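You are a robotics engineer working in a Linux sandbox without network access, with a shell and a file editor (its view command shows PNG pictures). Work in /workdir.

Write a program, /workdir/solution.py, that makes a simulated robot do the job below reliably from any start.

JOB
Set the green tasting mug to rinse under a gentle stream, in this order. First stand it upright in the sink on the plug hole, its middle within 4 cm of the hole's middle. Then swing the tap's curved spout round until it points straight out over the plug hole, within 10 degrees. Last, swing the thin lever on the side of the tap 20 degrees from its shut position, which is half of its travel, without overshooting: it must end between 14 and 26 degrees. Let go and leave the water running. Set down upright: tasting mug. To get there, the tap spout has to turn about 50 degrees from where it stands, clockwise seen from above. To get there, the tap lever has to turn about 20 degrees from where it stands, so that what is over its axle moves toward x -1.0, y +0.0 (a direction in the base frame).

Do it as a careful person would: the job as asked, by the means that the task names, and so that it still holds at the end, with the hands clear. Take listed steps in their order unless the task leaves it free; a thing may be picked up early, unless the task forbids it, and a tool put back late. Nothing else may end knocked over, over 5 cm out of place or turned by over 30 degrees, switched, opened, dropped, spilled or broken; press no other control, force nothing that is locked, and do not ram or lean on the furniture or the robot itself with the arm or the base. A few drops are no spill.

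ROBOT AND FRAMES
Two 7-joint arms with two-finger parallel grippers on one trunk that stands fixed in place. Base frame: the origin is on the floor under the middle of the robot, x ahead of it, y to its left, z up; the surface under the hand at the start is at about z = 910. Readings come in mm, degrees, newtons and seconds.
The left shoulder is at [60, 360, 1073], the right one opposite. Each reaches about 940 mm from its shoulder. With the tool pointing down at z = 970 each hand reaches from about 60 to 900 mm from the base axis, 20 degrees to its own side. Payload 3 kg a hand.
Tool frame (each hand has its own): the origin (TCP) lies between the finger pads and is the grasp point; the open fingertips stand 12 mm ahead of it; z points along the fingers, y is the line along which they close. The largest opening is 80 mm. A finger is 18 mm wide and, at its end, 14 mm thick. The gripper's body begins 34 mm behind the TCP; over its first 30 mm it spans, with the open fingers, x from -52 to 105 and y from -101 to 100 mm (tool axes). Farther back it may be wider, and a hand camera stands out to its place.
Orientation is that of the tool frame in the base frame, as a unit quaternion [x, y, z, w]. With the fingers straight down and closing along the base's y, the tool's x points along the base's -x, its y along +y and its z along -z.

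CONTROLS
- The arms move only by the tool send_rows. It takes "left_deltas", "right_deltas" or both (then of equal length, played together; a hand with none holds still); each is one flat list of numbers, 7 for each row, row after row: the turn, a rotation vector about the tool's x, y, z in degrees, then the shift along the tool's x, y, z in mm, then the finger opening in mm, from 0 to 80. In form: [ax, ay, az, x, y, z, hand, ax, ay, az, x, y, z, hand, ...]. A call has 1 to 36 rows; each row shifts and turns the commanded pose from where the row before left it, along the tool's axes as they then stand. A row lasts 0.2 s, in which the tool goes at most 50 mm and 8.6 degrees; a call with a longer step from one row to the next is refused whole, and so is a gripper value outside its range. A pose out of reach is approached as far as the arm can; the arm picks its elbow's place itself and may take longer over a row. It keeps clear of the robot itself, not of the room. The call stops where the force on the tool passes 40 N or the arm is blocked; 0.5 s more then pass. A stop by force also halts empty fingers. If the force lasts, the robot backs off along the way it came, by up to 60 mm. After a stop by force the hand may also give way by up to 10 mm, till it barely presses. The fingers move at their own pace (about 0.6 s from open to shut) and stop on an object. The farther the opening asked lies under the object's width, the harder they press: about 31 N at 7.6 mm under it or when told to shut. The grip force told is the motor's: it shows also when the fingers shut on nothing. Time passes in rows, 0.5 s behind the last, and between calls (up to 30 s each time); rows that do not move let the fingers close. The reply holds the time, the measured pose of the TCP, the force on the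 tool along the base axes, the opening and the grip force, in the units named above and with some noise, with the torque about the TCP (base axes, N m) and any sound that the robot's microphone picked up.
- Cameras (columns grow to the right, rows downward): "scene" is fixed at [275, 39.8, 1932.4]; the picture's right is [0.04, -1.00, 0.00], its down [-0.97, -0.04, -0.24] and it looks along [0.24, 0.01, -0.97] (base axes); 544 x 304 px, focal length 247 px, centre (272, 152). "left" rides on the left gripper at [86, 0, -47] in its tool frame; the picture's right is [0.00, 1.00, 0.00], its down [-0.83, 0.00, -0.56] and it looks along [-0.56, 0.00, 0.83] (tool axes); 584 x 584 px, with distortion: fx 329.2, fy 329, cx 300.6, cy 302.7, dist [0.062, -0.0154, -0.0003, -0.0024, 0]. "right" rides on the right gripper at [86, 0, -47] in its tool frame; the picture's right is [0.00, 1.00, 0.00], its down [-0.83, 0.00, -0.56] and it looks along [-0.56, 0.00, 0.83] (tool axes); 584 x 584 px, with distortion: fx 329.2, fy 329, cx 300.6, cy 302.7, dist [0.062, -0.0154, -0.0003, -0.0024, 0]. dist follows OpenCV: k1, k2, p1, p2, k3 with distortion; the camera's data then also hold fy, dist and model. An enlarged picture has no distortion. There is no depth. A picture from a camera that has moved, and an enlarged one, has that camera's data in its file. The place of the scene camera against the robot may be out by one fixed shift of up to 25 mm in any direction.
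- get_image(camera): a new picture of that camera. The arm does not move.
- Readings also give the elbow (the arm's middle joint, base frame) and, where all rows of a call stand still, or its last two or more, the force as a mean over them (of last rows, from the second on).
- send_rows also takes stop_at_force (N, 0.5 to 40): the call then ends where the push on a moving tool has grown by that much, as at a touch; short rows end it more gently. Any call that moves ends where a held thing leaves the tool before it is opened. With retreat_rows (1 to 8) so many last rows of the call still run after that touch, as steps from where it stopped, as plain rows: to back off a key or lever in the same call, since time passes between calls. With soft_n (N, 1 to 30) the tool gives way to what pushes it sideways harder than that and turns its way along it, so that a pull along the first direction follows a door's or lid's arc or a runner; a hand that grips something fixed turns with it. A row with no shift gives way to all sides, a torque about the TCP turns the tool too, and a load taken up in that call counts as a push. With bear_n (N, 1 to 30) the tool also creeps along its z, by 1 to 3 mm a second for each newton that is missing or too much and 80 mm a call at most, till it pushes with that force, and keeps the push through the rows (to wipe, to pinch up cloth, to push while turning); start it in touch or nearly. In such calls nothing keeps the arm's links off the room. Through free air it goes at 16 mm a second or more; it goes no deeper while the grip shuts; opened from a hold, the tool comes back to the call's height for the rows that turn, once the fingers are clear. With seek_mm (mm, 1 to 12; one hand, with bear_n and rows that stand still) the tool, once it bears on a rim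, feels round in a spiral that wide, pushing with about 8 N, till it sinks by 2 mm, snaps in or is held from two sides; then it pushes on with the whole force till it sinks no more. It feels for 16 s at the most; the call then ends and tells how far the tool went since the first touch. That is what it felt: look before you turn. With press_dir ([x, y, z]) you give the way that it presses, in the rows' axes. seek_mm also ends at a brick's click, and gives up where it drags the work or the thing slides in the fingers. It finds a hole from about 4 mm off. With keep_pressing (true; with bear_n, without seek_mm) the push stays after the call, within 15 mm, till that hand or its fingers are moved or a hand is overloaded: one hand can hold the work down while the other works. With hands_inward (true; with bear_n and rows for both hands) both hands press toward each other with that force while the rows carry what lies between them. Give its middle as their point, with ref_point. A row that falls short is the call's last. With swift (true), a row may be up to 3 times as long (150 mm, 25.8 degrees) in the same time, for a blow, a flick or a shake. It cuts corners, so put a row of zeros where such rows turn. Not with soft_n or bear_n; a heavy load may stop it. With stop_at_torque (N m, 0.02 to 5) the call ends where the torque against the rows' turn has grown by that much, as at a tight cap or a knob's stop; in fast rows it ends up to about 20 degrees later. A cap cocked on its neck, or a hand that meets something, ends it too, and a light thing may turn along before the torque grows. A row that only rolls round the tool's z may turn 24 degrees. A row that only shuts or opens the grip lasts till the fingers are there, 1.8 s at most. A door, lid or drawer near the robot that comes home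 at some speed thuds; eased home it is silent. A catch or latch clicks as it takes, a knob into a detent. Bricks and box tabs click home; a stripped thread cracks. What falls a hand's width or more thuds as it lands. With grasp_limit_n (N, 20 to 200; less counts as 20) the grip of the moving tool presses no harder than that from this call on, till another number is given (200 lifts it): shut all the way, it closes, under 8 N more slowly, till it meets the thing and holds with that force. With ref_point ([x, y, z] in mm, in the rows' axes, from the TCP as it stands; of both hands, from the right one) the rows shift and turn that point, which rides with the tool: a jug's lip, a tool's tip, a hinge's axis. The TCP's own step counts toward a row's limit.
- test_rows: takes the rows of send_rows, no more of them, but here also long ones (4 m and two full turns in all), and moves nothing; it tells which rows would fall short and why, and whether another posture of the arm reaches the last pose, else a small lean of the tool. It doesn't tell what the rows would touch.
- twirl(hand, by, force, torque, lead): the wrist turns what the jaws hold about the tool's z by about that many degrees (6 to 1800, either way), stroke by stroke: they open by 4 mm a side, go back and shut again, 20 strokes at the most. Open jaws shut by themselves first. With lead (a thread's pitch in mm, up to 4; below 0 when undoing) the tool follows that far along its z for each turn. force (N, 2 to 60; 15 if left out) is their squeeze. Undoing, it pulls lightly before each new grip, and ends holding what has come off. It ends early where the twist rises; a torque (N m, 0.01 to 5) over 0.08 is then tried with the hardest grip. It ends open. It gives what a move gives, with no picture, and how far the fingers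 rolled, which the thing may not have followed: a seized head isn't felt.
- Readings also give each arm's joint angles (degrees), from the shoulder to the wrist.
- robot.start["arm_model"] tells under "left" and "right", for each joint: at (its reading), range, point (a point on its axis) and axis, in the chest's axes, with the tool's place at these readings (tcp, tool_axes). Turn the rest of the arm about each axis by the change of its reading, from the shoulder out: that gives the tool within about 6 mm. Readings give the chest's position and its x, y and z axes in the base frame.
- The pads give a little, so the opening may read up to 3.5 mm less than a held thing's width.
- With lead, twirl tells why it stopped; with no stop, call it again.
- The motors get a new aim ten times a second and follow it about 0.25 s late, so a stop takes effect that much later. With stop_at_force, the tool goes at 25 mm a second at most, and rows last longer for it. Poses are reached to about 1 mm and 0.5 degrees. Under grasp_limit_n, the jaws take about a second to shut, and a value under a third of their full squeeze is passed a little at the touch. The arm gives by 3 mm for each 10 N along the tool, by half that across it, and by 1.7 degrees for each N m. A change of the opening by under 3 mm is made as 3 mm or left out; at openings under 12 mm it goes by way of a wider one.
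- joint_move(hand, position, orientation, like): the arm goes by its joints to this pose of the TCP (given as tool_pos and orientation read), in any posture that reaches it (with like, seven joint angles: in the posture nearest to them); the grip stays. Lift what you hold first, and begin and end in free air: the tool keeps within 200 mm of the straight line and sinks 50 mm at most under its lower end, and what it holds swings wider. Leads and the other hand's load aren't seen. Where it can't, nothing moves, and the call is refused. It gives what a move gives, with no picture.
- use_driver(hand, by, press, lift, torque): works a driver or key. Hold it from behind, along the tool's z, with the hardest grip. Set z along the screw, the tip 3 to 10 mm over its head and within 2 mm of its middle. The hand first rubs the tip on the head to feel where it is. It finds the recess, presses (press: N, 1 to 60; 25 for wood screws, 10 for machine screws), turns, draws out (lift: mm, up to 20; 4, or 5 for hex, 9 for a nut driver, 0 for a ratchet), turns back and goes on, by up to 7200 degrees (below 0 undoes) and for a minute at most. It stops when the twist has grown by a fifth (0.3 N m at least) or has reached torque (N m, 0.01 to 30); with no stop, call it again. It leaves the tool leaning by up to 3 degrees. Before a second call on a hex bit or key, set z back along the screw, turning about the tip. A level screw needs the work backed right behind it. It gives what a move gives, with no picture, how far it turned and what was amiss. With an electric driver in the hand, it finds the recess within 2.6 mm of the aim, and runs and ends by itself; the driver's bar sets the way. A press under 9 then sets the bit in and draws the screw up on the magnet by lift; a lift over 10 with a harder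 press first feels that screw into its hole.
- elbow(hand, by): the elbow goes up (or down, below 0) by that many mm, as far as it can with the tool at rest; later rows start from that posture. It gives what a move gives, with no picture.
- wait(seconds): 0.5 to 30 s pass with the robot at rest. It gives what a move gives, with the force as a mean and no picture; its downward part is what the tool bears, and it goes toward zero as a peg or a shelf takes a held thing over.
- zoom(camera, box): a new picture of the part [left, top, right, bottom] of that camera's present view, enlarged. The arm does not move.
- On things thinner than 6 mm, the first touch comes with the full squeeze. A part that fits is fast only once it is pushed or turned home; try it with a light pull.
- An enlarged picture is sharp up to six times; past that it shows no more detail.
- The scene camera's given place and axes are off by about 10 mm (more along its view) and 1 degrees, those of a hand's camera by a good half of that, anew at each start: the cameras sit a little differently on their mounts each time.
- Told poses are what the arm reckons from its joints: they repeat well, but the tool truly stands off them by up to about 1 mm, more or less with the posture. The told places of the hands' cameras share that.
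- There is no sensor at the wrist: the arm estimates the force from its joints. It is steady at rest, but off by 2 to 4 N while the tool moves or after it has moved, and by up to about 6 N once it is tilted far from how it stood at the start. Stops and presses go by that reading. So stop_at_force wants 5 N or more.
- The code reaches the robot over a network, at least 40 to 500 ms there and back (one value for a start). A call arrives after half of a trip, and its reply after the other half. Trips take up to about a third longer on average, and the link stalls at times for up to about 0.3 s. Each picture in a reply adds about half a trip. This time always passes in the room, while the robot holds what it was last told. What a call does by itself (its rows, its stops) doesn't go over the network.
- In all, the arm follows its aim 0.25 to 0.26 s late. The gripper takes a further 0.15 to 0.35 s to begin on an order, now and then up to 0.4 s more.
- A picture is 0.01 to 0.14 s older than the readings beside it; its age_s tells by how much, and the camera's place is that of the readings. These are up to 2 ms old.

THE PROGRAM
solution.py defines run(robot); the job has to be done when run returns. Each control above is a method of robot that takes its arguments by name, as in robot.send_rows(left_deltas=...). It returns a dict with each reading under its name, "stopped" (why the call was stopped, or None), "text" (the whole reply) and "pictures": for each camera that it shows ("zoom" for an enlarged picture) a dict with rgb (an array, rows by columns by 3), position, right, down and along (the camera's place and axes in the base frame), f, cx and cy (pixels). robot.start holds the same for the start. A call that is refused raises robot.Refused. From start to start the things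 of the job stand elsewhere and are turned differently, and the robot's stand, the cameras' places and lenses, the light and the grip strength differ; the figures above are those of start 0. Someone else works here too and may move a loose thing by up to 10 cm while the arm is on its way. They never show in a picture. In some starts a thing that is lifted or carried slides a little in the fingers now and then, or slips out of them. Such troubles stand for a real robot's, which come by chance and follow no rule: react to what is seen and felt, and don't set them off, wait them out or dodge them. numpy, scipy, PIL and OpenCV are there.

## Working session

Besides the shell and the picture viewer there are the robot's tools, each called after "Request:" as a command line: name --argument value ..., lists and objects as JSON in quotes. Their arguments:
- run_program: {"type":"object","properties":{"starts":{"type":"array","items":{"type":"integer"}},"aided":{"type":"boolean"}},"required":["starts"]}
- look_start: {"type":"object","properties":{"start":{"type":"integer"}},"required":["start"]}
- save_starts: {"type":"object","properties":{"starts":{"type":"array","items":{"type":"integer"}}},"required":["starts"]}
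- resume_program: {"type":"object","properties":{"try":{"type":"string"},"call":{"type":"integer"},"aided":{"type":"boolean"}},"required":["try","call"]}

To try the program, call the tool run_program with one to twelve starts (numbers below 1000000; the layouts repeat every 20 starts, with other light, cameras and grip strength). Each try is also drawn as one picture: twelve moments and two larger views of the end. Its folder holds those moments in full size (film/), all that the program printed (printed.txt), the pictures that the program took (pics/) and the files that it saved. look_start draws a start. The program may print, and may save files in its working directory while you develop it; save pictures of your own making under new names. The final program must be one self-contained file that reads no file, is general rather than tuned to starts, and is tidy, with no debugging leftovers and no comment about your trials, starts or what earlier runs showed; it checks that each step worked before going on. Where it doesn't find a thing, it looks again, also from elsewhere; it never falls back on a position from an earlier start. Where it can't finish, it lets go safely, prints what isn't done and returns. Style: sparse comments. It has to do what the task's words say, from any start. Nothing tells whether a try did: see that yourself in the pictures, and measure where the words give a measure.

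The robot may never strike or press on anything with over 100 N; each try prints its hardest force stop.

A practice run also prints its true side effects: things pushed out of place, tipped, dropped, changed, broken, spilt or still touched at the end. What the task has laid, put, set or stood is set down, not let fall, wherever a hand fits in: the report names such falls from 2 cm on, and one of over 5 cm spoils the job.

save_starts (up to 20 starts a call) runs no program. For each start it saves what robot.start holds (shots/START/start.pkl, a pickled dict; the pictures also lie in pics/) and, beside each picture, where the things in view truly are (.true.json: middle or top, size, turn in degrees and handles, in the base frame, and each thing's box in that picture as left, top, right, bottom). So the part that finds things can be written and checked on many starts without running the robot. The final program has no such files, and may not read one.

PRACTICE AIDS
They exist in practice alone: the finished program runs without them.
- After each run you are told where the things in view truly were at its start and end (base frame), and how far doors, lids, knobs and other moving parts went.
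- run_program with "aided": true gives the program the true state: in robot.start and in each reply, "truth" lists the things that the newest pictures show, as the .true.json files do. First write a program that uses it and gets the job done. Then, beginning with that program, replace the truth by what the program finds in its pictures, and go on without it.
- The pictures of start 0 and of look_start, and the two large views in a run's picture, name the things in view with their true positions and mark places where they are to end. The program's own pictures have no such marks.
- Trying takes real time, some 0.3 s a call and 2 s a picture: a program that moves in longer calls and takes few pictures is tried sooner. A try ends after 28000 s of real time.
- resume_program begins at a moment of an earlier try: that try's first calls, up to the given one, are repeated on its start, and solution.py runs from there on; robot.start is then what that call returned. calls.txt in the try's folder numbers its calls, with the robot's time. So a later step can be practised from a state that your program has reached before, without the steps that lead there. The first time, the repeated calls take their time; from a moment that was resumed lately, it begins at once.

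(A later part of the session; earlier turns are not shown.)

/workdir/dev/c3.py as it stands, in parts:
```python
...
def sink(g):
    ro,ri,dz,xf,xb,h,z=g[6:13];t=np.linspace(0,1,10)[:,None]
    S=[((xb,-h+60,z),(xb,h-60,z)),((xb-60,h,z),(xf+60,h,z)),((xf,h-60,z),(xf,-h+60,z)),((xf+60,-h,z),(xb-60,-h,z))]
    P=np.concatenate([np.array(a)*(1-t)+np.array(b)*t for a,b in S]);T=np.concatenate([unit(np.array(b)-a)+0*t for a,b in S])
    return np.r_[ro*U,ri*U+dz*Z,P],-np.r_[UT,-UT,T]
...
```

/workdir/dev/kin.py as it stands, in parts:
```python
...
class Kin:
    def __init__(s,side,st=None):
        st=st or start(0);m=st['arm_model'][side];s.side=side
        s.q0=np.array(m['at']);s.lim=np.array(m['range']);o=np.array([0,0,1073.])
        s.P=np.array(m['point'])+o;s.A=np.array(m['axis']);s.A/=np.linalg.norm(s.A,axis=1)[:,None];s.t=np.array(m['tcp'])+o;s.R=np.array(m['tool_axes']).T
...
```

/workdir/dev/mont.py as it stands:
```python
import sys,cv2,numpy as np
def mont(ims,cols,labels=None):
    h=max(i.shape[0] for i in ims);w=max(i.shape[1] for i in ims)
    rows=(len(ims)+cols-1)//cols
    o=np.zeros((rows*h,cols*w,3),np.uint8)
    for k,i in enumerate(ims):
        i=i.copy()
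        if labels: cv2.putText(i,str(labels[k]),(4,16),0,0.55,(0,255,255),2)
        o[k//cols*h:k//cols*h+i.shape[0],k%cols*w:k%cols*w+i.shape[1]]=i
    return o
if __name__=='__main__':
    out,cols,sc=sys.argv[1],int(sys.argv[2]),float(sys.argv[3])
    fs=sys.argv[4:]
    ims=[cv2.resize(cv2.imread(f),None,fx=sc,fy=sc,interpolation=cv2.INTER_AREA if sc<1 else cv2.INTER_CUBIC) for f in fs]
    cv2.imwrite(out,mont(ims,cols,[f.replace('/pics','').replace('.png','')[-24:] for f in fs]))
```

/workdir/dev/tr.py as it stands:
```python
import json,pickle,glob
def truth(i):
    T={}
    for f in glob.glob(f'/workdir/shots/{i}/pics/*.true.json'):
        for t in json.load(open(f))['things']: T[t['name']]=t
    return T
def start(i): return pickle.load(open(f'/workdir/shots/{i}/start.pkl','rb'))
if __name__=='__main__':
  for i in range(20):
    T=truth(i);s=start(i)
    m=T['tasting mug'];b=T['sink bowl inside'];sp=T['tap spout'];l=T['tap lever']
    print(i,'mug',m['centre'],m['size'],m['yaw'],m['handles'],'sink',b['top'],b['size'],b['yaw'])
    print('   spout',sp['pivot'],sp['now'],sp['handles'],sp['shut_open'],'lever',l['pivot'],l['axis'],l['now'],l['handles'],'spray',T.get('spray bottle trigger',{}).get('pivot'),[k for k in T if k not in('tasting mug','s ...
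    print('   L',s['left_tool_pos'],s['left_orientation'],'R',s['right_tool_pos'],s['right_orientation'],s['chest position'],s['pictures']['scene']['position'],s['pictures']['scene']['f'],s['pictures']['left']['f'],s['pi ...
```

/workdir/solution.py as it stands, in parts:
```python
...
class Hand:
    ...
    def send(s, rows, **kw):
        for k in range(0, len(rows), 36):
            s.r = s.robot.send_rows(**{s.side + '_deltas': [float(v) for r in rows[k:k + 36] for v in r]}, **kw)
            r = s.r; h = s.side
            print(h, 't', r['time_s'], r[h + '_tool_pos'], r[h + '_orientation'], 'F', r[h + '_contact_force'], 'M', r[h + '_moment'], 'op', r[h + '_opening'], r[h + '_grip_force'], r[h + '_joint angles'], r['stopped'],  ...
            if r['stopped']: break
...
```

```bash
cd /workdir/dev && cat > main.py <<'E'
"""Stand the green mug on the plug hole, swing the spout over it, then open the tap half way."""
import cv2
import numpy as np
from scipy.ndimage import gaussian_filter1d, map_coordinates
from scipy.optimize import least_squares
from scipy.spatial.transform import Rotation

X, Y, Z = np.eye(3)
COUNTER_Z = 910
TRAVEL_HEIGHT = 325
LEVER_GOAL = 20

# Shapes in mm. Sink frame: origin in the plug hole, x toward the tap, z up.
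HOLE_RING = (20.4, 30.8)
BOWL_FRONT, BOWL_BACK, BOWL_SIDE = -215, 156, 231
BOWL_FLOOR, BOWL_EDGE, WORKTOP, WALL = -2, 166, 168, 274
SPOUT_AXIS = np.array([205.0, 0.0, 424.0])
SPOUT_ARCH, SPOUT_DROP, SPOUT_TUBE = 95, 48, 10
LEVER_HUB = np.array([205.0, -57.5, 220.0])
LEVER_DOT = np.array([-17.2, -0.4, 1.5])
LEVER_TIP = np.array([0.0, -8.0, 106.0])
LEVER_ROD = 5
BOTTLE_RADIUS, LABEL_HEIGHT = 55, 50

# Mug frame: origin in the middle of the rim, x toward the handle, z up.
MUG_HEIGHT, MUG_RADIUS, MUG_WALL, MUG_GLAZE = 95, 39.3, 37.0, 37.3
MUG_HANDLE = np.array([[47, 0, -14], [55, 0, -14], [62, 0, -17], [68, 0, -24], [71, 0, -35],
                       [68, 0, -50], [58, 0, -67]], float)

# Tool frame: edges of a fully open finger's dark pad, and the hand's plan as circles (x, y, radius).
PAD_EDGES = np.array([[(9.7, 48.3, -6.6), (9.7, 48.3, 10.3)], [(9.7, 47.3, 12.3), (9.7, 39.8, 12.3)],
                      [(-8.9, 39.8, 0), (-8.9, 39.8, -6.6)], [(-8.9, 39.8, -6.6), (-8.9, 48.3, -6.6)],
                      [(-8.9, 48.3, -6.6), (9.7, 48.3, -6.6)]])
HAND_PLAN = np.array([(0, 0, 52), (0, 50, 32), (0, -50, 32), (0, 78, 28), (0, -78, 28), (84, 0, 28)], float)


class Failed(Exception):
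    pass


# ---------------------------------------------------------------- geometry

def unit(v):
    return v / np.maximum(np.linalg.norm(v, axis=-1, keepdims=True), 1e-9)


def wrap(degrees):
    return (degrees + 180) % 360 - 180


def heading(v):
    return np.degrees(np.arctan2(v[1], v[0]))


def frame(position=(0, 0, 0), axes=np.eye(3)):
    pose = np.eye(4)
    pose[:3, :3], pose[:3, 3] = axes, position
    return pose


def turn(vector):
    return frame(axes=Rotation.from_rotvec(vector, degrees=True).as_matrix())


def turn_of(pose):
    return Rotation.from_matrix(pose[:3, :3]).as_rotvec(degrees=True)


def from_six(numbers):
    return frame(numbers[:3]) @ turn(numbers[3:])


def apply(pose, points):
    return np.asarray(points, float) @ pose[:3, :3].T + pose[:3, 3]


def tool_pose(position, yaw=0, tilt=0):
    """Fingers down, then raised forward by tilt and turned about the vertical by yaw."""
    return frame(position) @ turn(yaw * Z) @ turn((180 - tilt) * Y)


def circle(radius, count=36, z=0, phase=0):
    angles = np.linspace(0, 2 * np.pi, count, endpoint=False) + phase
    return np.stack([radius * np.cos(angles), radius * np.sin(angles), np.full(count, z)], 1)


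def circle_edge(radius, rising, count=36, z=0):
    """Edge samples are pairs of close points; their order tells which side is the bright one."""
    return np.stack([circle(radius, count, z), circle(radius, count, z, -0.01 * rising)], 1)


def line_edges(segments, count):
    shares = np.linspace(0.15, 0.85, count)[:, None, None] + np.array([[0], [0.005]])
    return np.concatenate([a + shares * (b - a) for a, b in np.asarray(segments, float)])


def spout_frame(angle):
    return frame(SPOUT_AXIS) @ turn(angle * Z)


def spout_line(angle):
    arch = np.radians(np.arange(20, 181, 4))
    points = [(-SPOUT_ARCH * (1 - np.cos(a)), 0, SPOUT_ARCH * np.sin(a)) for a in arch]
    points += [(-2 * SPOUT_ARCH, 0, -drop) for drop in np.arange(6, SPOUT_DROP, 6)]
    return apply(spout_frame(angle), points)


def lever_frame(angle):
    return frame(LEVER_HUB) @ turn(-angle * Y)


def lever_line(angle):
    return apply(lever_frame(angle), np.linspace(0.3, 0.97, 30)[:, None] * LEVER_TIP)


PAD_OUTLINE = np.concatenate([line_edges(PAD_EDGES * [1, -1, 1], 5), line_edges(PAD_EDGES[:, ::-1], 5)])
HOLE_OUTLINE = np.concatenate([circle_edge(HOLE_RING[0], -1, 24, z=2), circle_edge(HOLE_RING[1], 1, 24)])
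BOWL_CORNERS = [(x, y, BOWL_EDGE) for x, y in ((BOWL_FRONT, BOWL_SIDE), (BOWL_BACK, BOWL_SIDE),
                                              (BOWL_BACK, -BOWL_SIDE), (BOWL_FRONT, -BOWL_SIDE))]
BOWL_OUTLINE = line_edges(list(zip(BOWL_CORNERS, BOWL_CORNERS[1:])), 10)
RIM_OUTLINE = circle_edge(MUG_GLAZE, 1, 72)


# ---------------------------------------------------------------- seeing

class View:
    """A hand camera's picture with the tool pose it was taken from."""

    def __init__(self, picture, arm):
        self.arm, self.tool, self.opening = arm, arm.pose, arm.opening
        self.focal = np.array([picture['f'], picture.get('fy', picture['f'])])
        self.centre = np.array([picture['cx'], picture['cy']]) - 0.5
        self.dist = np.array(picture.get('dist', np.zeros(5)), float)
        rgb = cv2.GaussianBlur(np.asarray(picture['rgb'], np.float32), (0, 0), 0.8) + 1
        rgb /= np.median((rgb / rgb.mean(2, keepdims=True))[::4, ::4], (0, 1))
        r, g, b = rgb.transpose(2, 0, 1)
        self.grey = np.log(rgb.mean(2) + 60)
        self.green = np.clip((g - np.maximum(r, b)) / (g + 25), 0, 0.25)
        self.red = (r - (g + b) / 2) / (r + 40)

    def camera(self, mount=None):
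        return self.tool @ (self.arm.mount if mount is None else mount)

    def pixels(self, local):
        k1, k2, p1, p2, k3 = self.dist
        x, y = np.moveaxis(local[..., :2] / np.maximum(local[..., 2:], 1e-3), -1, 0)
        r2 = np.minimum(x * x + y * y, 2.5)
        radial = 1 + r2 * (k1 + r2 * (k2 + r2 * k3))
        bent = [x * radial + 2 * p1 * x * y + p2 * (r2 + 2 * x * x),
                y * radial + 2 * p2 * x * y + p1 * (r2 + 2 * y * y)]
        return np.stack(bent, -1) * self.focal + self.centre

    def project(self, points, mount=None):
        return self.pixels(apply(np.linalg.inv(self.camera(mount)), points))

    def on_level(self, pixel, z):
        ideal = (np.reshape(pixel, (1, 1, 2)) - self.centre) / self.focal
        camera = self.camera()
        ray = camera[:3, :3] @ [*cv2.undistortPoints(ideal, np.eye(3), self.dist).ravel(), 1]
        return camera[:3, 3] + ray * (z - camera[2, 3]) / ray[2]

    def without_fingers(self, image):
        hidden = np.zeros(image.shape, np.uint8)
        for side in (-1, 1):
            corners = [(x, side * (self.opening / 2 + y), z) for x in (-11, 12)
                       for y, z in ((-1, 14), (15, 14), (-1, -8), (28, -34), (8, -34))]
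            outline = self.project(apply(self.tool, corners)).astype(np.int32)
            cv2.fillConvexPoly(hidden, cv2.convexHull(outline), 1)
        return np.where(hidden, np.nan, image)


def sample(image, pixels):
    return map_coordinates(image, [pixels[..., 1], pixels[..., 0]], order=1, cval=np.nan)


def bright_side(pairs):
    along = unit(pairs[:, 1] - pairs[:, 0])
    return np.stack([along[:, 1], -along[:, 0]], 1)


def match_edge(image, pairs, reach, contrast):
    """The steepest rise across each edge sample: its place, direction, and whether it is found and in view."""
    normal = bright_side(pairs)
    offsets = np.arange(-reach - 1, reach + 1.1, 0.25)
    profile = sample(image, pairs[:, :1] + offsets[:, None] * normal[:, None])
    rise = np.nan_to_num(profile[:, 8:] - profile[:, :-8])
    best = rise.argmax(1)
    in_view = np.isfinite(profile).all(1)
    found = in_view & (rise.max(1) > contrast) & (best > 0) & (best < rise.shape[1] - 1)
    return pairs[:, 0] + offsets[best + 4, None] * normal, normal, found, in_view


def fit_edges(terms, extra, x, reaches):
    """Fit x to terms (image, draw, contrast, weight); also gives each term's matched and visible shares."""
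    def misses(x):
        return [((draw(x)[:, 0] - place) * normal).sum(1) * found
                for (_, draw, _, _), (place, normal, found, _) in zip(terms, matches)]

    def residuals(x):
        return np.concatenate([miss * term[3] for miss, term in zip(misses(x), terms)] + [extra(x)])

    for reach in reaches:
        matches = [match_edge(image, draw(x), reach, contrast) for image, draw, contrast, _ in terms]
        x = least_squares(residuals, x, loss='soft_l1', x_scale='jac', max_nfev=12).x
    shares = [((found & (abs(miss) < 1.5)).sum() / max(in_view.sum(), 1), in_view.mean())
              for miss, (_, _, found, in_view) in zip(misses(x), matches)]
    return x, shares


def find_ring(view, image, around, span, bands):
    """The best place, level with around, for a ring given as bands (inner radius, outer radius, weight)."""
    steps = np.arange(-span, span, 1.25)
    grid = around + np.stack(np.meshgrid(steps, steps, [0.0]), -1)[:, :, 0]
    pixels = np.clip(view.project(grid), -10, 1e4).astype(np.float32)
    level = cv2.remap(image - np.median(image), pixels, None, cv2.INTER_LINEAR)
    radius = 1.25 * np.hypot(*np.mgrid[-35:36, -35:36])
    rings = [((radius >= inner) & (radius <= outer), weight) for inner, outer, weight in bands]
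    response = cv2.filter2D(level, -1, sum(weight * ring / ring.sum() for ring, weight in rings))
    return grid[np.unravel_index(response.argmax(), response.shape)]


def pad_term(view, mount_of):
    outline = apply(view.tool, PAD_OUTLINE)
    return view.grey, lambda x: view.project(outline, mount_of(x)), 0.03, 1.5


def mount_from_pads(view):
    """The error of the camera's told mount, from where the open fingers' pads show."""
    local = apply(np.linalg.inv(view.arm.told_mount), PAD_OUTLINE)
    across, along = np.arange(-18, 19, 1.5), np.arange(-30, 31, 2.5)
    shifts = np.stack(np.meshgrid(across, across, along), -1).reshape(-1, 1, 3)
    pixels, out = view.pixels(local[:, 0] - shifts), 5 * bright_side(view.pixels(local))
    rise = np.nan_to_num(sample(view.grey, pixels + out) - sample(view.grey, pixels - out))
    guess = np.r_[shifts[np.clip(rise, -0.4, 0.4).sum(1).argmax(), 0], 0, 0, 0]
    term = pad_term(view, lambda x: view.arm.told_mount @ from_six(x))
    error, [(matched, _)] = fit_edges([term], lambda x: x[3:] / 0.2, guess, (6, 3))
    return error if matched > 0.6 else None


def find_red_dot(view, near, within):
    scale = view.focal[0] / np.linalg.norm(near - view.camera()[:3, 3])
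    rows, columns = np.indices(view.red.shape)
    u, v = view.project(near)
    red = np.where(np.hypot(columns - u, rows - v) < within * scale, view.red, 0)
    smooth = cv2.GaussianBlur(red, (0, 0), scale)
    if smooth.max() < 0.15:
        return None
    v, u = np.unravel_index(smooth.argmax(), red.shape)
    weight = np.clip(red - smooth.max() / 2, 0, None) * (np.hypot(columns - u, rows - v) < 5 * scale)
    return np.array([(weight * columns).sum(), (weight * rows).sum()]) / weight.sum()


def tube_score(view, image, line, radius):
    """How much more streaked the picture is on a shiny tube round this line than just beside it."""
    across = unit(np.cross(np.gradient(line, axis=0), line - view.camera()[:3, 3]))
    offsets = np.linspace(-1.9, 1.9, 20)[:, None] * radius
    steps = np.minimum(abs(np.diff(sample(image, view.project(line[:, None] + offsets * across[:, None])))), 0.06)
    gain = steps[:, [4, 5, 6, 12, 13, 14]].mean(1) - steps[:, [0, 1, 2, 16, 17, 18]].mean(1)
    return np.nan_to_num(gain).mean() / 0.06


def tube_angle(views, line_at, radius, angles):
    """The angle at which the views show the tube best, and how clearly (0 to 1)."""
    images = [view.without_fingers(view.grey) for view in views]
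    scores = [np.mean([tube_score(view, image, line, radius) for view, image in zip(views, images)])
              for line in map(line_at, angles)]
    scores = gaussian_filter1d(scores, 1.5)
    return angles[scores.argmax()], scores.max()


def fit_rim(view, guess, slack, reaches):
    """The mug's frame from its green rim, or None; slack is how far each coordinate may leave the guess."""
    term = view.without_fingers(view.green), lambda x: view.project(apply(guess @ from_six(x), RIM_OUTLINE)), 0.02, 1
    x, [(matched, in_view)] = fit_edges([term], lambda x: x / slack, np.zeros(6), reaches)
    return guess @ from_six(x) if matched > 0.7 and in_view > 0.5 else None


def handle_heading(view, rim):
    body = np.concatenate([circle(MUG_RADIUS + 3, z=z) for z in (0, -MUG_HEIGHT)])
    votes = np.where(view.green > 0.1, 1.0, -1.0)
    cv2.fillConvexPoly(votes, cv2.convexHull(view.project(rim + body).astype(np.int32)), 0)
    angles = np.arange(0, 360, 2)
    handles = np.array([rim + apply(turn(angle * Z), MUG_HANDLE) for angle in angles])
    scores = np.nansum(sample(view.without_fingers(votes), view.project(handles)), 1)
    return angles[gaussian_filter1d(scores, 2, mode='wrap').argmax()]


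def find_standing_mug(view, around, span):
    """The frame of the upright mug whose rim is level with around, or None."""
    rim = find_ring(view, np.minimum(view.green, 0.1), around, span, [(37, 40, 1), (30, 35, -1)])
    mug = fit_rim(view, frame(rim), np.array([20, 20, 0.5, 0.2, 0.2, 0.1]), (5, 3))
    if mug is None or abs(mug[2, 3] - around[2]) > 10:
        return None
    rim = np.r_[mug[:2, 3], around[2]]
    return frame(rim) @ turn(handle_heading(view, rim) * Z)


def largest_patch(mask, least):
    mask = cv2.morphologyEx(mask.astype(np.uint8), cv2.MORPH_CLOSE, np.ones((13, 13), np.uint8))
    _, _, stats, middles = cv2.connectedComponentsWithStats(mask)
    areas = stats[1:, cv2.CC_STAT_AREA]
    return middles[1 + areas.argmax()] if len(areas) and areas.max() >= least else None


def find_bottle(view, worktop):
    label = largest_patch(view.red > 0.25, 900)
    if label is None:
        return None
    front = view.on_level(label, worktop + LABEL_HEIGHT)[:2]
    return front + 24 * unit(front - view.camera()[:2, 3])


# ---------------------------------------------------------------- moving

class Arm:
    def __init__(self, robot, side):
        self.robot, self.side, self.jaws = robot, side, 80
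        self.read(robot.start)
        picture = robot.start['pictures'][side]
        axes = Rotation.from_matrix(np.stack([picture[key] for key in ('right', 'down', 'along')], 1))
        self.told_mount = np.linalg.inv(self.pose) @ frame(picture['position'], axes.as_matrix())
        self.mount_error = np.zeros(6)
        self.shoulder = np.add(robot.start['chest position'], robot.start['arm_model'][side]['point'][0])
        self.first_view = View(picture, self)

    @property
    def mount(self):
        return self.told_mount @ from_six(self.mount_error)

    def read(self, reply):
        axes = Rotation.from_quat(reply[self.side + '_orientation']).as_matrix()
        self.pose = frame(reply[self.side + '_tool_pos'], axes)
        self.force = np.array(reply[self.side + '_contact_force'])
        self.opening = reply[self.side + '_opening']

    def rows(self, poses, step, ease=True):
        """Rows through the poses, step mm long at most, that start and end gently."""
        poses = [self.pose, *poses]
        legs = [np.linalg.inv(a) @ b for a, b in zip(poses, poses[1:])]
        legs = np.array([np.r_[leg[:3, 3], turn_of(leg)] for leg in legs])
        lengths = np.maximum(np.linalg.norm(legs[:, :3], axis=1) / step, np.linalg.norm(legs[:, 3:], axis=1) / 8)
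        marks = np.r_[0, np.cumsum(lengths + 1e-6)]
        count = int(np.ceil(marks[-1])) + 3 * ease
        pace = np.minimum(np.minimum(np.arange(count), np.arange(count)[::-1]) + 1, 4 if ease else 1)
        rows, last = [], self.pose
        for place in np.interp(np.cumsum(pace) / pace.sum() * marks[-1], marks, np.arange(len(poses))):
            leg = min(int(place), len(legs) - 1)
            pose = poses[leg] @ from_six(legs[leg] * (place - leg))
            change, last = np.linalg.inv(last) @ pose, pose
            rows.append([*turn_of(change), *change[:3, 3], self.jaws])
        return rows

    def deltas(self, rows):
        return {self.side + '_deltas': [float(number) for row in rows for number in row]}

    def play(self, rows, **options):
        """Gives why the rows were stopped, or None."""
        rows = rows + [[0] * 6 + [self.jaws]] * 2
        for first in range(0, len(rows), 36):
            reply = self.robot.send_rows(**self.deltas(rows[first:first + 36]), **options)
            self.read(reply)
            if reply['stopped']:
                return reply['stopped']
        return None

    def move(self, *poses, step=40, **options):
        return self.play(self.rows(poses, step), **options)

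    def go(self, *poses, step=40):
        """A move through free air that has to arrive."""
        stopped = self.move(*poses, step=step)
        if stopped or self.distance_to(poses[-1]) > 15:
            raise Failed(f'the {self.side} arm did not arrive ({stopped or "out of reach"})')

    def distance_to(self, pose):
        return np.linalg.norm(self.pose[:3, 3] - pose[:3, 3])

    def set_jaws(self, opening, **options):
        self.jaws = opening
        return self.play([[0] * 6 + [opening]], **options)

    def look(self):
        return View(self.robot.get_image(camera=self.side)['pictures'][self.side], self)


# ---------------------------------------------------------------- the job

class Job:
    def __init__(self, robot):
        self.left, self.right = self.arms = Arm(robot, 'left'), Arm(robot, 'right')
        self.sink = self.bottle = self.spout = None
        self.sink_views, self.dots = [], []

    def level(self, height):
        return self.sink[2, 3] + height

    def at_travel_height(self, pose):
        return frame(Z * max(self.level(WORKTOP + TRAVEL_HEIGHT) - pose[2, 3], 0)) @ pose

    # ---- sink and tap

    def fit_sink(self, reaches):
        """Fit the sink's place and both camera mounts to all views; gives how well the plug hole matches."""
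        def sink_of(x):
            return frame(x[:3]) @ turn(x[3] * Z)

        def mount_of(arm):
            first = 4 + 6 * self.arms.index(arm)
            return lambda x: arm.told_mount @ from_six(x[first:first + 6])

        def term(view, outline, weight):
            return (view.without_fingers(view.grey),
                    lambda x: view.project(apply(sink_of(x), outline), mount_of(view.arm)(x)), 0.05, weight)

        def extra(x):
            dot = apply(sink_of(x) @ lever_frame(0), LEVER_DOT)
            misses = [3 * (view.project(dot, mount_of(view.arm)(x)) - pixel) for view, pixel in self.dots]
            return np.concatenate([x[7:10] / 0.35, x[13:16] / 0.35, *misses])

        terms = [term(view, HOLE_OUTLINE, 1) for view in self.sink_views]
        terms += [term(view, BOWL_OUTLINE, 0.4) for view in self.sink_views]
        terms += [pad_term(arm.first_view, mount_of(arm)) for arm in self.arms]
        guess = np.r_[self.sink[:3, 3], heading(self.sink[:, 0]), self.left.mount_error, self.right.mount_error]
        x, shares = fit_edges(terms, extra, guess, reaches)
        self.sink, self.left.mount_error, self.right.mount_error = sink_of(x), x[4:10], x[10:16]
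        return shares[0][0] * shares[0][1]

    def survey(self):
        for arm in self.arms:
            arm.mount_error = mount_from_pads(arm.first_view)
        view = self.left.first_view
        around = view.on_level(view.centre - [0, 90], COUNTER_Z - WORKTOP)
        self.sink = frame(find_ring(view, view.grey, around, 400, [(8, 17, 1), (22, 29, -2), (34, 41, 1)]))
        self.sink_views = [view, self.right.first_view]
        print('match', self.fit_sink((6, 4, 3)), self.sink[:3, 3])
        views = self.tap_views()
        for view in views:
            pixel = find_red_dot(view, apply(self.sink @ lever_frame(0), LEVER_DOT), 20)
            if pixel is not None:
                self.dots.append((view, pixel))
        self.sink_views += views
        print('match', self.fit_sink((4, 3)), self.sink[:3, 3], heading(self.sink[:, 0]), len(self.dots))
        self.read_spout(views)

    def tap_views(self):
        views = []
        for position, yaw, tilt in (((-130, -40, 500), 5, 22), ((-50, 200, 480), -45, 30)):
            self.left.go(self.sink @ tool_pose(position, yaw, tilt))
            views.append(self.left.look())
        return views

    def read_spout(self, views):
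        angle, clarity = tube_angle(views, lambda a: apply(self.sink, spout_line(a)), SPOUT_TUBE,
                                    np.arange(-75, 75, 0.5))
        print('spout', angle, clarity)
        self.spout = angle

    def swing_spout(self, goal):
        arm = self.left
        hold = frame(-SPOUT_ARCH * X) @ tool_pose((0, 0, 0), 0, 50) @ frame(-(SPOUT_ARCH + 2) * Z)

        def pose(angle, back=0):
            return self.sink @ spout_frame(angle) @ hold @ frame(-back * Z)

        arm.go(self.sink @ tool_pose((-90, -40, 540), 10, 35), pose(self.spout, 60))
        print(arm.move(pose(self.spout), step=15))
        arm.set_jaws(0)
        print('grip', arm.opening)
        print(arm.move(*[pose(a) for a in np.linspace(self.spout, goal, 12)[1:]], step=8))
        arm.set_jaws(80)
        arm.go(arm.pose @ frame(-70 * Z))

    def read_lever(self, view):
        angle, clarity = tube_angle([view], lambda a: apply(self.sink, lever_line(a)), LEVER_ROD,
                                    np.arange(-8, 48, 0.25))
        pixel = find_red_dot(view, apply(self.sink @ lever_frame(LEVER_GOAL), LEVER_DOT), 15)
        angles = np.arange(-8, 48, 0.25)
        dots = np.array([apply(self.sink @ lever_frame(a), LEVER_DOT) for a in angles])
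        misses = np.linalg.norm(view.project(dots) - pixel, axis=1)
        print('lever', angle, clarity, 'dot', angles[misses.argmin()], misses.min())
        return angle

    def swing_lever(self, goal):
        arm = self.left
        along = tool_pose((0, 0, 0), 40, 62)[:3, 2]
        closing = unit(np.cross(LEVER_TIP, along))
        hold = frame(0.83 * LEVER_TIP - 2 * along, np.stack([np.cross(closing, along), closing, along], 1))

        def pose(angle, back=0):
            return self.sink @ lever_frame(angle) @ hold @ frame(-back * Z)

        standoff = pose(5, 90)
        entry = frame(-220 * self.sink[:3, 0] + 50 * Z) @ standoff
        arm.go(self.sink @ tool_pose((-130, -40, 500), 5, 22), entry, standoff)
        angle = self.read_lever(arm.look())
        angle = 0
        arm.jaws = 40
        arm.go(pose(angle, 35))
        print(arm.move(pose(angle), step=10))
        arm.set_jaws(0)
        print('grip', arm.opening)
        arm.look()
        print(arm.move(*[pose(a) for a in np.linspace(angle, goal, 6)[1:]], step=2.5))
        print('short', arm.pose[:3, 3] - pose(goal)[:3, 3])
        arm.look()
        arm.set_jaws(40)
        arm.go(arm.pose @ frame(-35 * Z))
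        arm.jaws = 80
        arm.go(standoff)
        self.read_lever(arm.look())
        arm.go(entry, self.sink @ tool_pose((-130, -40, 500), 5, 22))

    # ---- mug

    def over(self, point, yaw=0):
        """A right hand pose at travel height, as nearly over the point as the arm reaches there."""
        reach = (point - self.right.shoulder)[:2]
        spot = self.right.shoulder[:2] + reach * min(1, 665 / np.linalg.norm(reach))
        return tool_pose([*spot, self.level(WORKTOP + TRAVEL_HEIGHT)], yaw)

    def place_mug(self):
        arm = self.right
        self.left.go(self.sink @ tool_pose((-120, 270, 540), -50, 5))
        rim_z = self.level(WORKTOP + MUG_HEIGHT)
        view = arm.first_view
        print('bottle', find_bottle(view, self.level(WORKTOP)))
        patch = largest_patch(view.green > 0.1, 60)
        arm.go(self.over(view.on_level(patch, rim_z - 30)))
        view = arm.look()
        mug = find_standing_mug(view, np.r_[arm.pose[:2, 3], rim_z], 250)
        print('mug', mug[:3, 3], heading(mug[:, 0]), apply(mug, 19 * X))
        side = min((s for s in range(180, 275, 5) if abs(wrap(s - heading(mug[:, 0]))) > 42), key=lambda s: abs(s - 210))

        def pinch(rim, side, lift=0):
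            return tool_pose(rim + apply(turn(side * Z), [MUG_WALL, 0, lift - 20]), side + 90)

        arm.go(self.over(pinch(mug[:3, 3], side)[:3, 3], side + 90), pinch(mug[:3, 3], side, 60))
        view = arm.look()
        mug = find_standing_mug(view, mug[:3, 3], 130)
        print('mug', mug[:3, 3], heading(mug[:, 0]), apply(mug, 19 * X))
        arm.set_jaws(32)
        print(arm.move(pinch(mug[:3, 3], side, 40), pinch(mug[:3, 3], side), step=10, stop_at_force=8))
        arm.set_jaws(0)
        slack = np.array([5, 5, 10, 5, 5, 0.1])
        held = np.linalg.inv(arm.pose) @ mug

        def check():
            seen = fit_rim(arm.look(), arm.pose @ held, slack, (25, 10, 4))
            print('held', None if seen is None else (seen[:3, 3] - (arm.pose @ held)[:3, 3], np.degrees(seen[:2, 2])))

        check()
        arm.go(pinch(mug[:3, 3], side, 45), step=12)
        check()
        hole = self.sink[:3, 3]
        end = heading(arm.shoulder - hole) % 360
        lane = min(mug[0, 3], hole[0] - 90)
        goal = np.r_[hole[:2], self.level(BOWL_FLOOR + MUG_HEIGHT)]
        print(arm.robot.test_rows(**arm.deltas(arm.rows([pinch(goal, end)], 1000, False))))
        print(arm.robot.test_rows(**arm.deltas(arm.rows([pinch(goal + [100, 100, 0], end)], 1000, False))))
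        arm.go(pinch(np.r_[lane, mug[1, 3], rim_z], side, 45), pinch(np.r_[lane, hole[1] - 60, rim_z], end, 45), step=25)
        arm.go(pinch(goal + [-20, -15, 0], end, 150), pinch(goal, end, 40), step=20)
        check()
        self.left.look()
        print(arm.move(pinch(goal, end, -10), step=4, stop_at_force=6))
        print('down', arm.pose[:3, 3] - pinch(goal, end)[:3, 3])
        check()
        arm.set_jaws(32)
        arm.go(frame(60 * Z) @ arm.pose, step=15)
        arm.jaws = 80
        arm.go(frame([-30, -30, 80]) @ arm.pose)
        mug = find_standing_mug(arm.look(), goal, 130)
        print('mug', mug[:3, 3], heading(mug[:, 0]), apply(mug, 19 * X))
        arm.go(pinch(np.r_[hole[0] - 110, hole[1] - 80, rim_z], end, 100), tool_pose((400, hole[1] - 520, 1300)))


def run(robot):
    job = Job(robot)
    job.survey()
    job.place_mug()
    job.read_spout(job.tap_views())
    job.swing_spout(0)
    job.read_spout(job.tap_views())
    job.swing_lever(LEVER_GOAL)
    job.read_spout(job.tap_views())
E
cat > wrap.py <<'E'


# ---- development wrapper
import pickle as _pk, traceback as _tb, time as _tm
np.set_printoptions(precision=1, suppress=True, linewidth=200)
class _Spy:
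    def __init__(s, r): s._r = r; s.start = r.start; s.Refused = r.Refused; s.log = [('start', {}, r.start)]
    def __getattr__(s, n):
        f = getattr(s._r, n)
        def g(**k):
            r = f(**k); s.log.append((n, k, r))
            if 'time_s' in r:
                h = 'left' if 'left_deltas' in k or k.get('hand') == 'left' else 'right'
                print(f'   #{len(s.log)-1}', h[0], r['time_s'], r[h + '_tool_pos'], 'F', r[h + '_contact_force'], 'op', r[h + '_opening'], r[h + '_grip_force'], [round(a) for a in r[h + '_joint angles']], r['stopped'] or '', {a: b for a, b in r.items() if not a.startswith(('left', 'right', 'chest')) and a not in ('stopped', 'text', 'time_s', 'truth', 'pictures')} or '')
            elif n != 'test_rows':
                print(f'   #{len(s.log)-1} pic', k.get('camera'), [(t['name'][-5:], t.get('now', (t.get('centre'), t.get('yaw'), t.get('tilt')))) for t in r.get('truth', []) if t['name'] in ('tasting mug', 'tap spout', 'tap lever')] or '')
            return r
        return g
_run = run
def run(robot):
    spy = _Spy(robot)
    try: _run(spy)
    except Exception: print(_tb.format_exc())
    _pk.dump(spy.log, open('log.pkl', 'wb'))
E
cat main.py wrap.py > ../solution.py
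cat > t1.py <<'E'
from main import *
from tr import *
import time
np.set_printoptions(precision=1, suppress=True, linewidth=200)
class R: pass
for i in range(20):
    r=R();r.start=start(i);T=truth(i);j=Job(r);t=time.process_time()
    try:j.survey()
    except AttributeError as e:pass
    v=j.right.first_view;m=find_standing_mug(v,np.array([550,-200,1005.]),300)
    print(i,round(time.process_time()-t,1),j.sink[:3,3]-T['sink bowl inside']['top']-[30,0,2],round(heading(j.sink[:,0]),2),None if m is None else (apply(m,[19,0,-48])-T['tasting mug']['centre'],round(wrap(heading(m[:,0])-T['tasting mug']['yaw']))),find_bottle(v,910)-T.get('spray bottle trigger',{'pivot':[0,0]})['pivot'][:2]+[0,32])
E
python3 t1.py | paste - -
```

```text
match 1.0 [626.6 249.6 741.8]	0 0.7 [ 3.6 -0.4 -0.2] 0.12 None [ 9.3 -9.8]
match 1.0 [617.5 252.6 738.7]	1 0.6 [-5.5  2.6 -3.3] 0.7 None [ 5.8 -2.2]
match 1.0 [622.8 200.4 740.3]	2 0.6 [-0.2  0.4 -1.7] 0.33 None [ 9.6 -9.4]
match 1.0 [623.  249.6 740.9]	3 0.6 [ 0.  -0.4 -1.1] 0.03 (array([0.1, 1.9, 0. ]), -2) [ 8.4 -8. ]
match 1.0 [622.4 149.1 740.7]	4 0.6 [-0.6 -0.9 -1.3] -0.0 (array([-0.1, -0.7,  0. ]), 0) [ 8.  -6.5]
match 1.0 [621.5 149.4 741.4]	5 0.6 [-1.5 -0.6 -0.6] 0.02 None [ 871.7 -242.7]
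match 1.0 [620.8 150.5 739.4]	6 0.6 [-2.2  0.5 -2.6] 0.37 None [ 6.9 -7.6]
match 1.0 [624.7 200.  741. ]	7 0.6 [ 1.7 -0.  -1. ] 0.18 (array([ 0.1, -0.8,  0. ]), 0) [ 8.6 -5.8]
match 0.9791666666666666 [575.9 249.1 741.4]	8 0.6 [ 2.9 -0.9 -0.6] 0.02 (array([0.5, 0.8, 0. ]), -1) [12.5 -9.4]
match 1.0 [623.2 198.7 741.2]	9 0.6 [ 0.2 -1.3 -0.8] -0.1 (array([0.3, 1.2, 0. ]), -2) [ 6.1 -7.8]
match 1.0 [621.8 199.9 741. ]	10 0.6 [-1.2 -0.1 -1. ] 0.07 None [  4.9 -10.8]
match 1.0 [620.1 150.7 741. ]	11 0.6 [-2.9  0.7 -1. ] 0.26 None [  3.3 -10.1]
match 1.0 [623.3 150.6 741.4]	12 0.6 [ 0.3  0.6 -0.6] 0.27 (array([-0.6,  1. ,  0. ]), 0) [ 5.6 -9.2]
match 0.9791666666666666 [622.1 251.3 740.9]	13 0.5 [-0.9  1.3 -1.1] 0.56 None [ 8.7 -6.3]
match 1.0 [571.9 149.2 740.2]	14 0.6 [-1.1 -0.8 -1.8] 0.03 (array([-1. , -0.7,  0. ]), -1) [  4.2 -13.2]
match 1.0 [574.3 249.4 740.5]	15 0.5 [ 1.3 -0.6 -1.5] 0.11 None [ 1.4 -5.9]
match 1.0 [571.1 201.6 742. ]	16 0.5 [-1.9  1.6 -0. ] 0.06 None [  1.1 -12.4]
match 1.0 [671.1 202.  741.6]	17 0.5 [-1.9  2.  -0.4] 0.4 (array([0.7, 1.8, 0. ]), -1) [ 7.2 -4.1]
match 1.0 [573.4 250.6 740.7]	18 0.6 [ 0.4  0.6 -1.3] 0.15 (array([1.1, 1. , 0. ]), -2) [ 5.2 -7.7]
match 1.0 [624.1 199.5 741. ]	19 0.6 [ 1.1 -0.5 -1. ] 0.02 (array([-0.6, 23.3,  0. ]), -80) [ 7.8 -4. ]
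```

Request:
run_program --starts '[0]' --aided true

```text
start 0: the program ran to its end; ended at 114 s after 59 calls; force stops 0; side effects: none; picture: runs/004_start0/film.png
truly, at the start (base frame, mm): tasting mug middle [362.0, -91.0, 957.0], turned -19.0 degrees; sink bowl inside top [593.0, 250.0, 740.0], turned -90.0 degrees; tap spout middle [778.0, 191.0, 1182.0], turned to 50.0 degrees (shut 0.0, open 60.0); tap lever middle [828.0, 191.0, 982.0], turned to -0.0 degrees (shut 0.0, open 40.0); spray bottle trigger middle [788.0, -101.0, 1135.0], turned to -0.0 degrees (shut 0.0, open 20.0)
truly, at the end (base frame, mm): tasting mug middle [638.0, 248.0, 787.0], turned -2.0 degrees; sink bowl inside top [593.0, 250.0, 740.0], turned -90.0 degrees; tap spout middle [750.0, 251.0, 1182.0], turned to -0.4 degrees (shut 0.0, open 60.0); tap lever middle [821.0, 191.0, 981.0], turned to 19.8 degrees (shut 0.0, open 40.0); steel tea infuser middle [568.0, 650.0, 928.0], turned 90.0 degrees; plug middle [822.0, 440.0, 926.0], turned -90.0 degrees; dish cloth middle [420.0, -412.0, 911.0], its own corners [[300.0, -297.0, 911.0], [303.0, -524.0, 912.0], [533.0, -522.0, 911.0], [530.0, -295.0, 911.0]], 100% lying open
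truly, parts that move: tap spout turns from 0 (shut) to 60 (open) degrees: 50 at the start, -0.4 to 50 on the way, -0.4 at the end; tap lever turns from 0 (shut) to 40 (open) degrees: -0 at the start, -0 to 19.8 on the way, 19.8 at the end; spray bottle trigger turns from 0 (shut) to 20 (open) degrees: -0 at the start, -0 to -0 on the way, -0 at the end
None
   #37 l 74.3 [659.8, 250.8, 1227.5] F [0.6, 1.8, -0.1] op 79.7 0.1 [-12, -13, 21, 129, -15, 14, 23]  
   #38 l 76.3 [605.0, 250.8, 1272.7] F [1.3, 0.6, -0.7] op 79.7 0.1 [-6, -24, 16, 133, -7, 21, 18]  
   #39 l 78.7 [493.6, 210.7, 1241.5] F [0.0, 1.7, 1.5] op 79.7 0.0 [0, -32, 18, 130, 1, 60, 21]  
   #40 pic left [('g mug', ([638.0, 248.0, 787.0], -2.0, 0)), ('spout', -0.4), ('lever', -0.0)]
   #41 l 82.0 [573.0, 451.3, 1222.1] F [2.0, -1.0, 0.2] op 79.7 0.0 [14, -19, -28, 121, 19, 61, -66]  
   #42 pic left [('g mug', ([638.0, 248.0, 787.0], -2.0, 0)), ('spout', -0.4), ('lever', -0.0)]
spout 6.0 0.30534866
   #43 l 87.8 [755.5, 134.9, 1086.7] F [-0.7, 0.5, 1.5] op 79.7 0.0 [-97, -51, 106, 102, -24, 30, 88]  
   #44 pic left [('g mug', ([638.0, 248.0, 787.0], -2.0, 0)), ('spout', -0.4), ('lever', -0.0)]
lever 2.5 0.45568824 dot 0.25 2.8624518041149556
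   #45 l 90.1 [803.6, 165.3, 1067.4] F [-0.2, 0.7, 2.2] op 39.8 0.0 [-110, -51, 115, 93, -22, 32, 81]  
   #46 l 92.5 [827.5, 186.0, 1050.7] F [0.7, 0.2, 1.6] op 39.8 0.1 [-116, -54, 117, 90, -20, 30, 80]  
None
   #47 l 94.2 [827.6, 184.3, 1050.4] F [2.4, -1.5, 1.8] op 11.4 30.8 [-116, -54, 117, 90, -20, 29, 80]  
grip 11.4
   #48 pic left [('g mug', ([638.0, 248.0, 787.0], -2.0, 0)), ('spout', -0.4), ('lever', 0.6)]
   #49 l 98.6 [798.7, 184.5, 1045.7] F [9.5, -3.1, 2.0] op 11.4 31.2 [-101, -73, 99, 103, -13, 13, 101]  
None
short [ 1.9 -1.   0.8]
   #50 pic left [('g mug', ([638.0, 248.0, 787.0], -2.0, 0)), ('spout', -0.4), ('lever', 19.8)]
   #51 l 100.8 [798.7, 184.4, 1045.7] F [3.2, 1.6, 2.0] op 40.5 0.1 [-101, -73, 99, 103, -13, 13, 101]  
   #52 l 102.6 [768.3, 167.0, 1052.9] F [0.5, 1.9, 1.0] op 40.5 0.0 [-95, -73, 97, 108, -13, 15, 101]  
   #53 l 104.6 [755.3, 134.7, 1087.5] F [-2.3, 2.1, 1.3] op 80.1 0.0 [-95, -55, 103, 103, -15, 28, 83]  
   #54 pic left [('g mug', ([638.0, 248.0, 787.0], -2.0, 0)), ('spout', -0.4), ('lever', 19.8)]
lever 17.75 0.4165688 dot 18.5 3.419927498737084
   #55 l 109.1 [494.5, 210.9, 1242.6] F [-0.3, 0.2, 1.6] op 80.1 0.0 [-4, -32, 21, 129, 4, 61, 19]  
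   #56 l 110.9 [494.0, 210.5, 1242.0] F [-0.5, 1.3, 1.7] op 80.1 0.1 [-4, -32, 21, 129, 4, 61, 20]  
   #57 pic left [('g mug', ([638.0, 248.0, 787.0], -2.0, 0)), ('spout', -0.4), ('lever', 19.8)]
   #58 l 114.1 [573.4, 450.5, 1221.8] F [1.3, -0.6, 1.0] op 80.1 0.0 [9, -18, -24, 121, 21, 62, -67]  
   #59 pic left [('g mug', ([638.0, 248.0, 787.0], -2.0, 0)), ('spout', -0.4), ('lever', 19.8)]
spout 6.0 0.2960665
```

```bash
cd /workdir && head -56 runs/004_start0/printed.txt | cut -c1-600; python3 dev/mont.py dev/a.png 4 0.75 $(ls runs/004_start0/pics/*.png | grep -v 000_ | sed -n '1,9p;12,17p;19p')
```

```text
match 1.0 [626.6 249.6 741.8]
   #1 l 3.1 [496.4, 209.1, 1241.7] F [-0.6, -0.1, 2.4] op 80.1 0.1 [1, -31, 17, 129, 1, 60, 22]  
   #2 pic left [('g mug', ([362.0, -91.0, 957.0], -19.0, 0)), ('spout', 50.0), ('lever', -0.0)]
   #3 l 6.2 [576.5, 449.5, 1221.6] F [1.1, 0.7, 0.7] op 80.1 0.1 [14, -18, -28, 120, 19, 61, -66]  
   #4 pic left [('g mug', ([362.0, -91.0, 957.0], -19.0, 0)), ('spout', 50.0), ('lever', -0.0)]
match 1.0 [623.5 250.9 741.9] -0.030164154474121855 2
spout 50.0 0.44595408
   #5 l 9.3 [503.9, 520.6, 1282.3] F [1.9, -0.9, -1.2] op 80.1 0.0 [9, -18, -26, 105, -3, 89, -65]  
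bottle [ 795.6 -145. ]
   #6 r 11.7 [389.0, -93.3, 1234.7] F [0.6, -0.3, -0.5] op 80.1 0.0 [32, -24, 5, 120, 2, 85, 37]  
   #7 pic right [('g mug', ([362.0, -91.0, 957.0], -19.0, 0)), ('spout', 50.0), ('lever', -0.0)]
mug [ 344.8  -84.3 1004.9] -18.000000000000014 [ 362.8  -90.2 1004.9]
   #8 r 16.1 [312.4, -103.4, 1044.7] F [-1.0, -0.4, 1.0] op 80.1 0.1 [23, -34, 22, 154, 14, 60, 94]  
   #9 pic right [('g mug', ([362.0, -91.0, 957.0], -19.0, 0)), ('spout', 50.0), ('lever', -0.0)]
mug [ 344.1  -84.1 1004.9] -64.0 [ 352.4 -101.2 1004.9]
   #10 r 18.4 [312.5, -103.4, 1044.8] F [-1.2, -0.3, 1.1] op 31.6 0.0 [23, -34, 22, 154, 14, 60, 94]  
   #11 r 22.0 [311.9, -103.0, 984.6] F [1.4, -1.5, 1.0] op 31.6 0.0 [23, -28, 24, 159, 15, 48, 94]  
None
   #12 r 23.6 [312.3, -103.3, 985.6] F [0.7, -1.4, 2.6] op 6.0 31.0 [23, -29, 24, 159, 15, 48, 94]  
   #13 pic right [('g mug', ([361.0, -91.0, 958.0], -19.0, 1)), ('spout', 50.0), ('lever', -0.0)]
held None
   #14 r 26.2 [311.9, -102.5, 1029.6] F [0.5, 0.2, -4.1] op 5.8 31.0 [24, -32, 21, 154, 13, 58, 94]  
   #15 pic right [('g mug', ([360.0, -90.0, 1000.0], -18.0, 2)), ('spout', 50.0), ('lever', -0.0)]
held None
{'stopped': None, 'text': 'every row is in reach', 'every row is in reach': '', 'truth': [{'name': 'tasting mug', 'centre': [360.0, -90.0, 1000.0], 'size': [116.0, 78.0, 95.0], 'yaw': -18.0, 'tilt': 2, 'foot_top_z': [950.0, 1050.0], 'handles': [[411.0, -107.0, 1007.0]]}, {'name': 'sink bowl inside', 'top': [593.0, 250.0, 740.0], 'size': [436.0, 346.0], 'yaw': -90.0}, {'name': 'tap spout', 'centre': [778.0, 191.0, 1182.0], 'handles': [[706.0, 105.0, 1146.0]], 'moves': 'turns', 'axis': [0.0, 0.0, 1.0], 'pivot': [828.0, 250.0, 1002.0], 'now': 50.0, 'shut_open': [0.0, 60.0]}, {'name': 'tap lever',
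{'stopped': None, 'text': 'right hand would fall short: row 3 (row 3: the arm is stretched; short by 138.0 mm and 3.0 degrees; no clear posture reaches the last pose from here)', 'right hand would fall short': 'row 3 (row 3: the arm is stretched; short by 138.0 mm and 3.0 degrees; no clear posture reaches the last pose from here)', 'truth': [{'name': 'tasting mug', 'centre': [360.0, -90.0, 1000.0], 'size': [116.0, 78.0, 95.0], 'yaw': -18.0, 'tilt': 2, 'foot_top_z': [950.0, 1050.0], 'handles': [[411.0, -107.0, 1007.0]]}, {'name': 'sink bowl inside', 'top': [593.0, 250.0, 740.0], 'size': [436.0,
   #18 r 30.4 [320.4, 163.7, 1029.4] F [-0.9, -0.4, -4.4] op 5.8 31.0 [28, 11, 37, 114, -8, 58, 112]  
   #19 r 36.0 [597.6, 224.0, 853.2] F [1.3, 0.0, -4.9] op 5.8 31.2 [38, 66, 20, 49, -20, 68, 97]  
   #20 pic right [('g mug', ([640.0, 250.0, 824.0], -1.0, 2)), ('spout', 50.0), ('lever', -0.0)]
held None
   #21 pic left [('g mug', ([639.0, 250.0, 824.0], -1.0, 2)), ('spout', 50.0), ('lever', -0.0)]
   #22 r 39.5 [598.2, 223.2, 817.4] F [-0.3, 0.0, -3.2] op 5.8 31.0 [38, 70, 20, 46, -20, 66, 96] stopped in row 13 (right hand): the force on the tool changed by as much as was asked; the commanded pose now lies on the row's line, as far along as the tool got {'stopped in row 13 (right hand)': "the force on the tool changed by as much as was asked; the commanded pose now lies on the row's line, as far along as the tool got"}
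stopped in row 13 (right hand): the force on the tool changed by as much as was asked; the commanded pose now lies on the row's line, as far along as the tool got
down [-0.3 -0.5  2.5]
   #23 pic right [('g mug', ([640.0, 249.0, 788.0], -1.0, 2)), ('spout', 50.0), ('lever', -0.0)]
held None
   #24 r 41.3 [598.1, 223.5, 817.2] F [-0.2, -0.1, 0.4] op 31.8 0.1 [38, 70, 20, 46, -20, 67, 96]  
   #25 r 43.9 [597.6, 223.9, 877.1] F [-0.3, -0.5, 0.2] op 31.8 0.1 [38, 64, 20, 48, -19, 71, 96]  
   #26 r 46.1 [567.6, 193.2, 956.7] F [0.7, 0.4, -0.7] op 80.1 0.1 [33, 46, 22, 69, -17, 68, 98]  
   #27 pic right [('g mug', ([638.0, 248.0, 787.0], -2.0, 0)), ('spout', 50.0), ('lever', -0.0)]
mug [619.1 248.1 834.9] -1.9999999999999918 [638.1 247.4 834.9]
   #28 r 51.2 [401.2, -268.9, 1299.3] F [-0.7, 0.5, -0.3] op 80.1 0.1 [12, -34, 2, 117, 1, 96, 14]  
   #29 l 54.4 [493.9, 210.9, 1241.9] F [0.4, 0.7, -0.8] op 80.1 0.0 [5, -31, 14, 130, -2, 61, 24]  
   #30 pic left [('g mug', ([638.0, 248.0, 787.0], -2.0, 0)), ('spout', 50.0), ('lever', -0.0)]
   #31 l 57.5 [574.2, 450.7, 1221.3] F [1.9, 1.8, 0.9] op 80.1 0.0 [19, -20, -32, 121, 17, 60, -65]  
   #32 pic left [('g mug', ([638.0, 248.0, 787.0], -2.0, 0)), ('spout', 50.0), ('lever', -0.0)]
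spout 49.0 0.466382
   #33 l 62.2 [686.8, 88.7, 1267.9] F [0.3, 0.6, 1.9] op 80.1 0.0 [-1, 24, 50, 75, -68, 94, 95]  
   #34 l 64.8 [716.9, 122.9, 1227.9] F [0.5, 0.5, 3.7] op 80.1 0.2 [-4, 25, 48, 79, -69, 88, 96]  
None
   #35 l 66.8 [716.7, 122.7, 1227.9] F [0.0, 0.3, 3.7] op 23.0 31.2 [-4, 25, 48, 80, -69, 88, 96]  
grip 23.0
   #36 l 72.3 [659.4, 250.4, 1227.9] F [0.6, -1.3, 1.0] op 23.0 30.6 [-12, -13, 20, 129, -14, 14, 22]  
None
   #37 l 74.3 [659.8, 250.8, 1227.5] F [0.6, 1.8, -0.1] op 79.7 0.1 [-12, -13, 21, 129, -15, 14, 23]  
   #38 l 76.3 [605.0, 250.8, 1272.7] F [1.3, 0.6, -0.7] op 79.7 0.1 [-6, -24, 16, 133, -7, 21, 18]  
```

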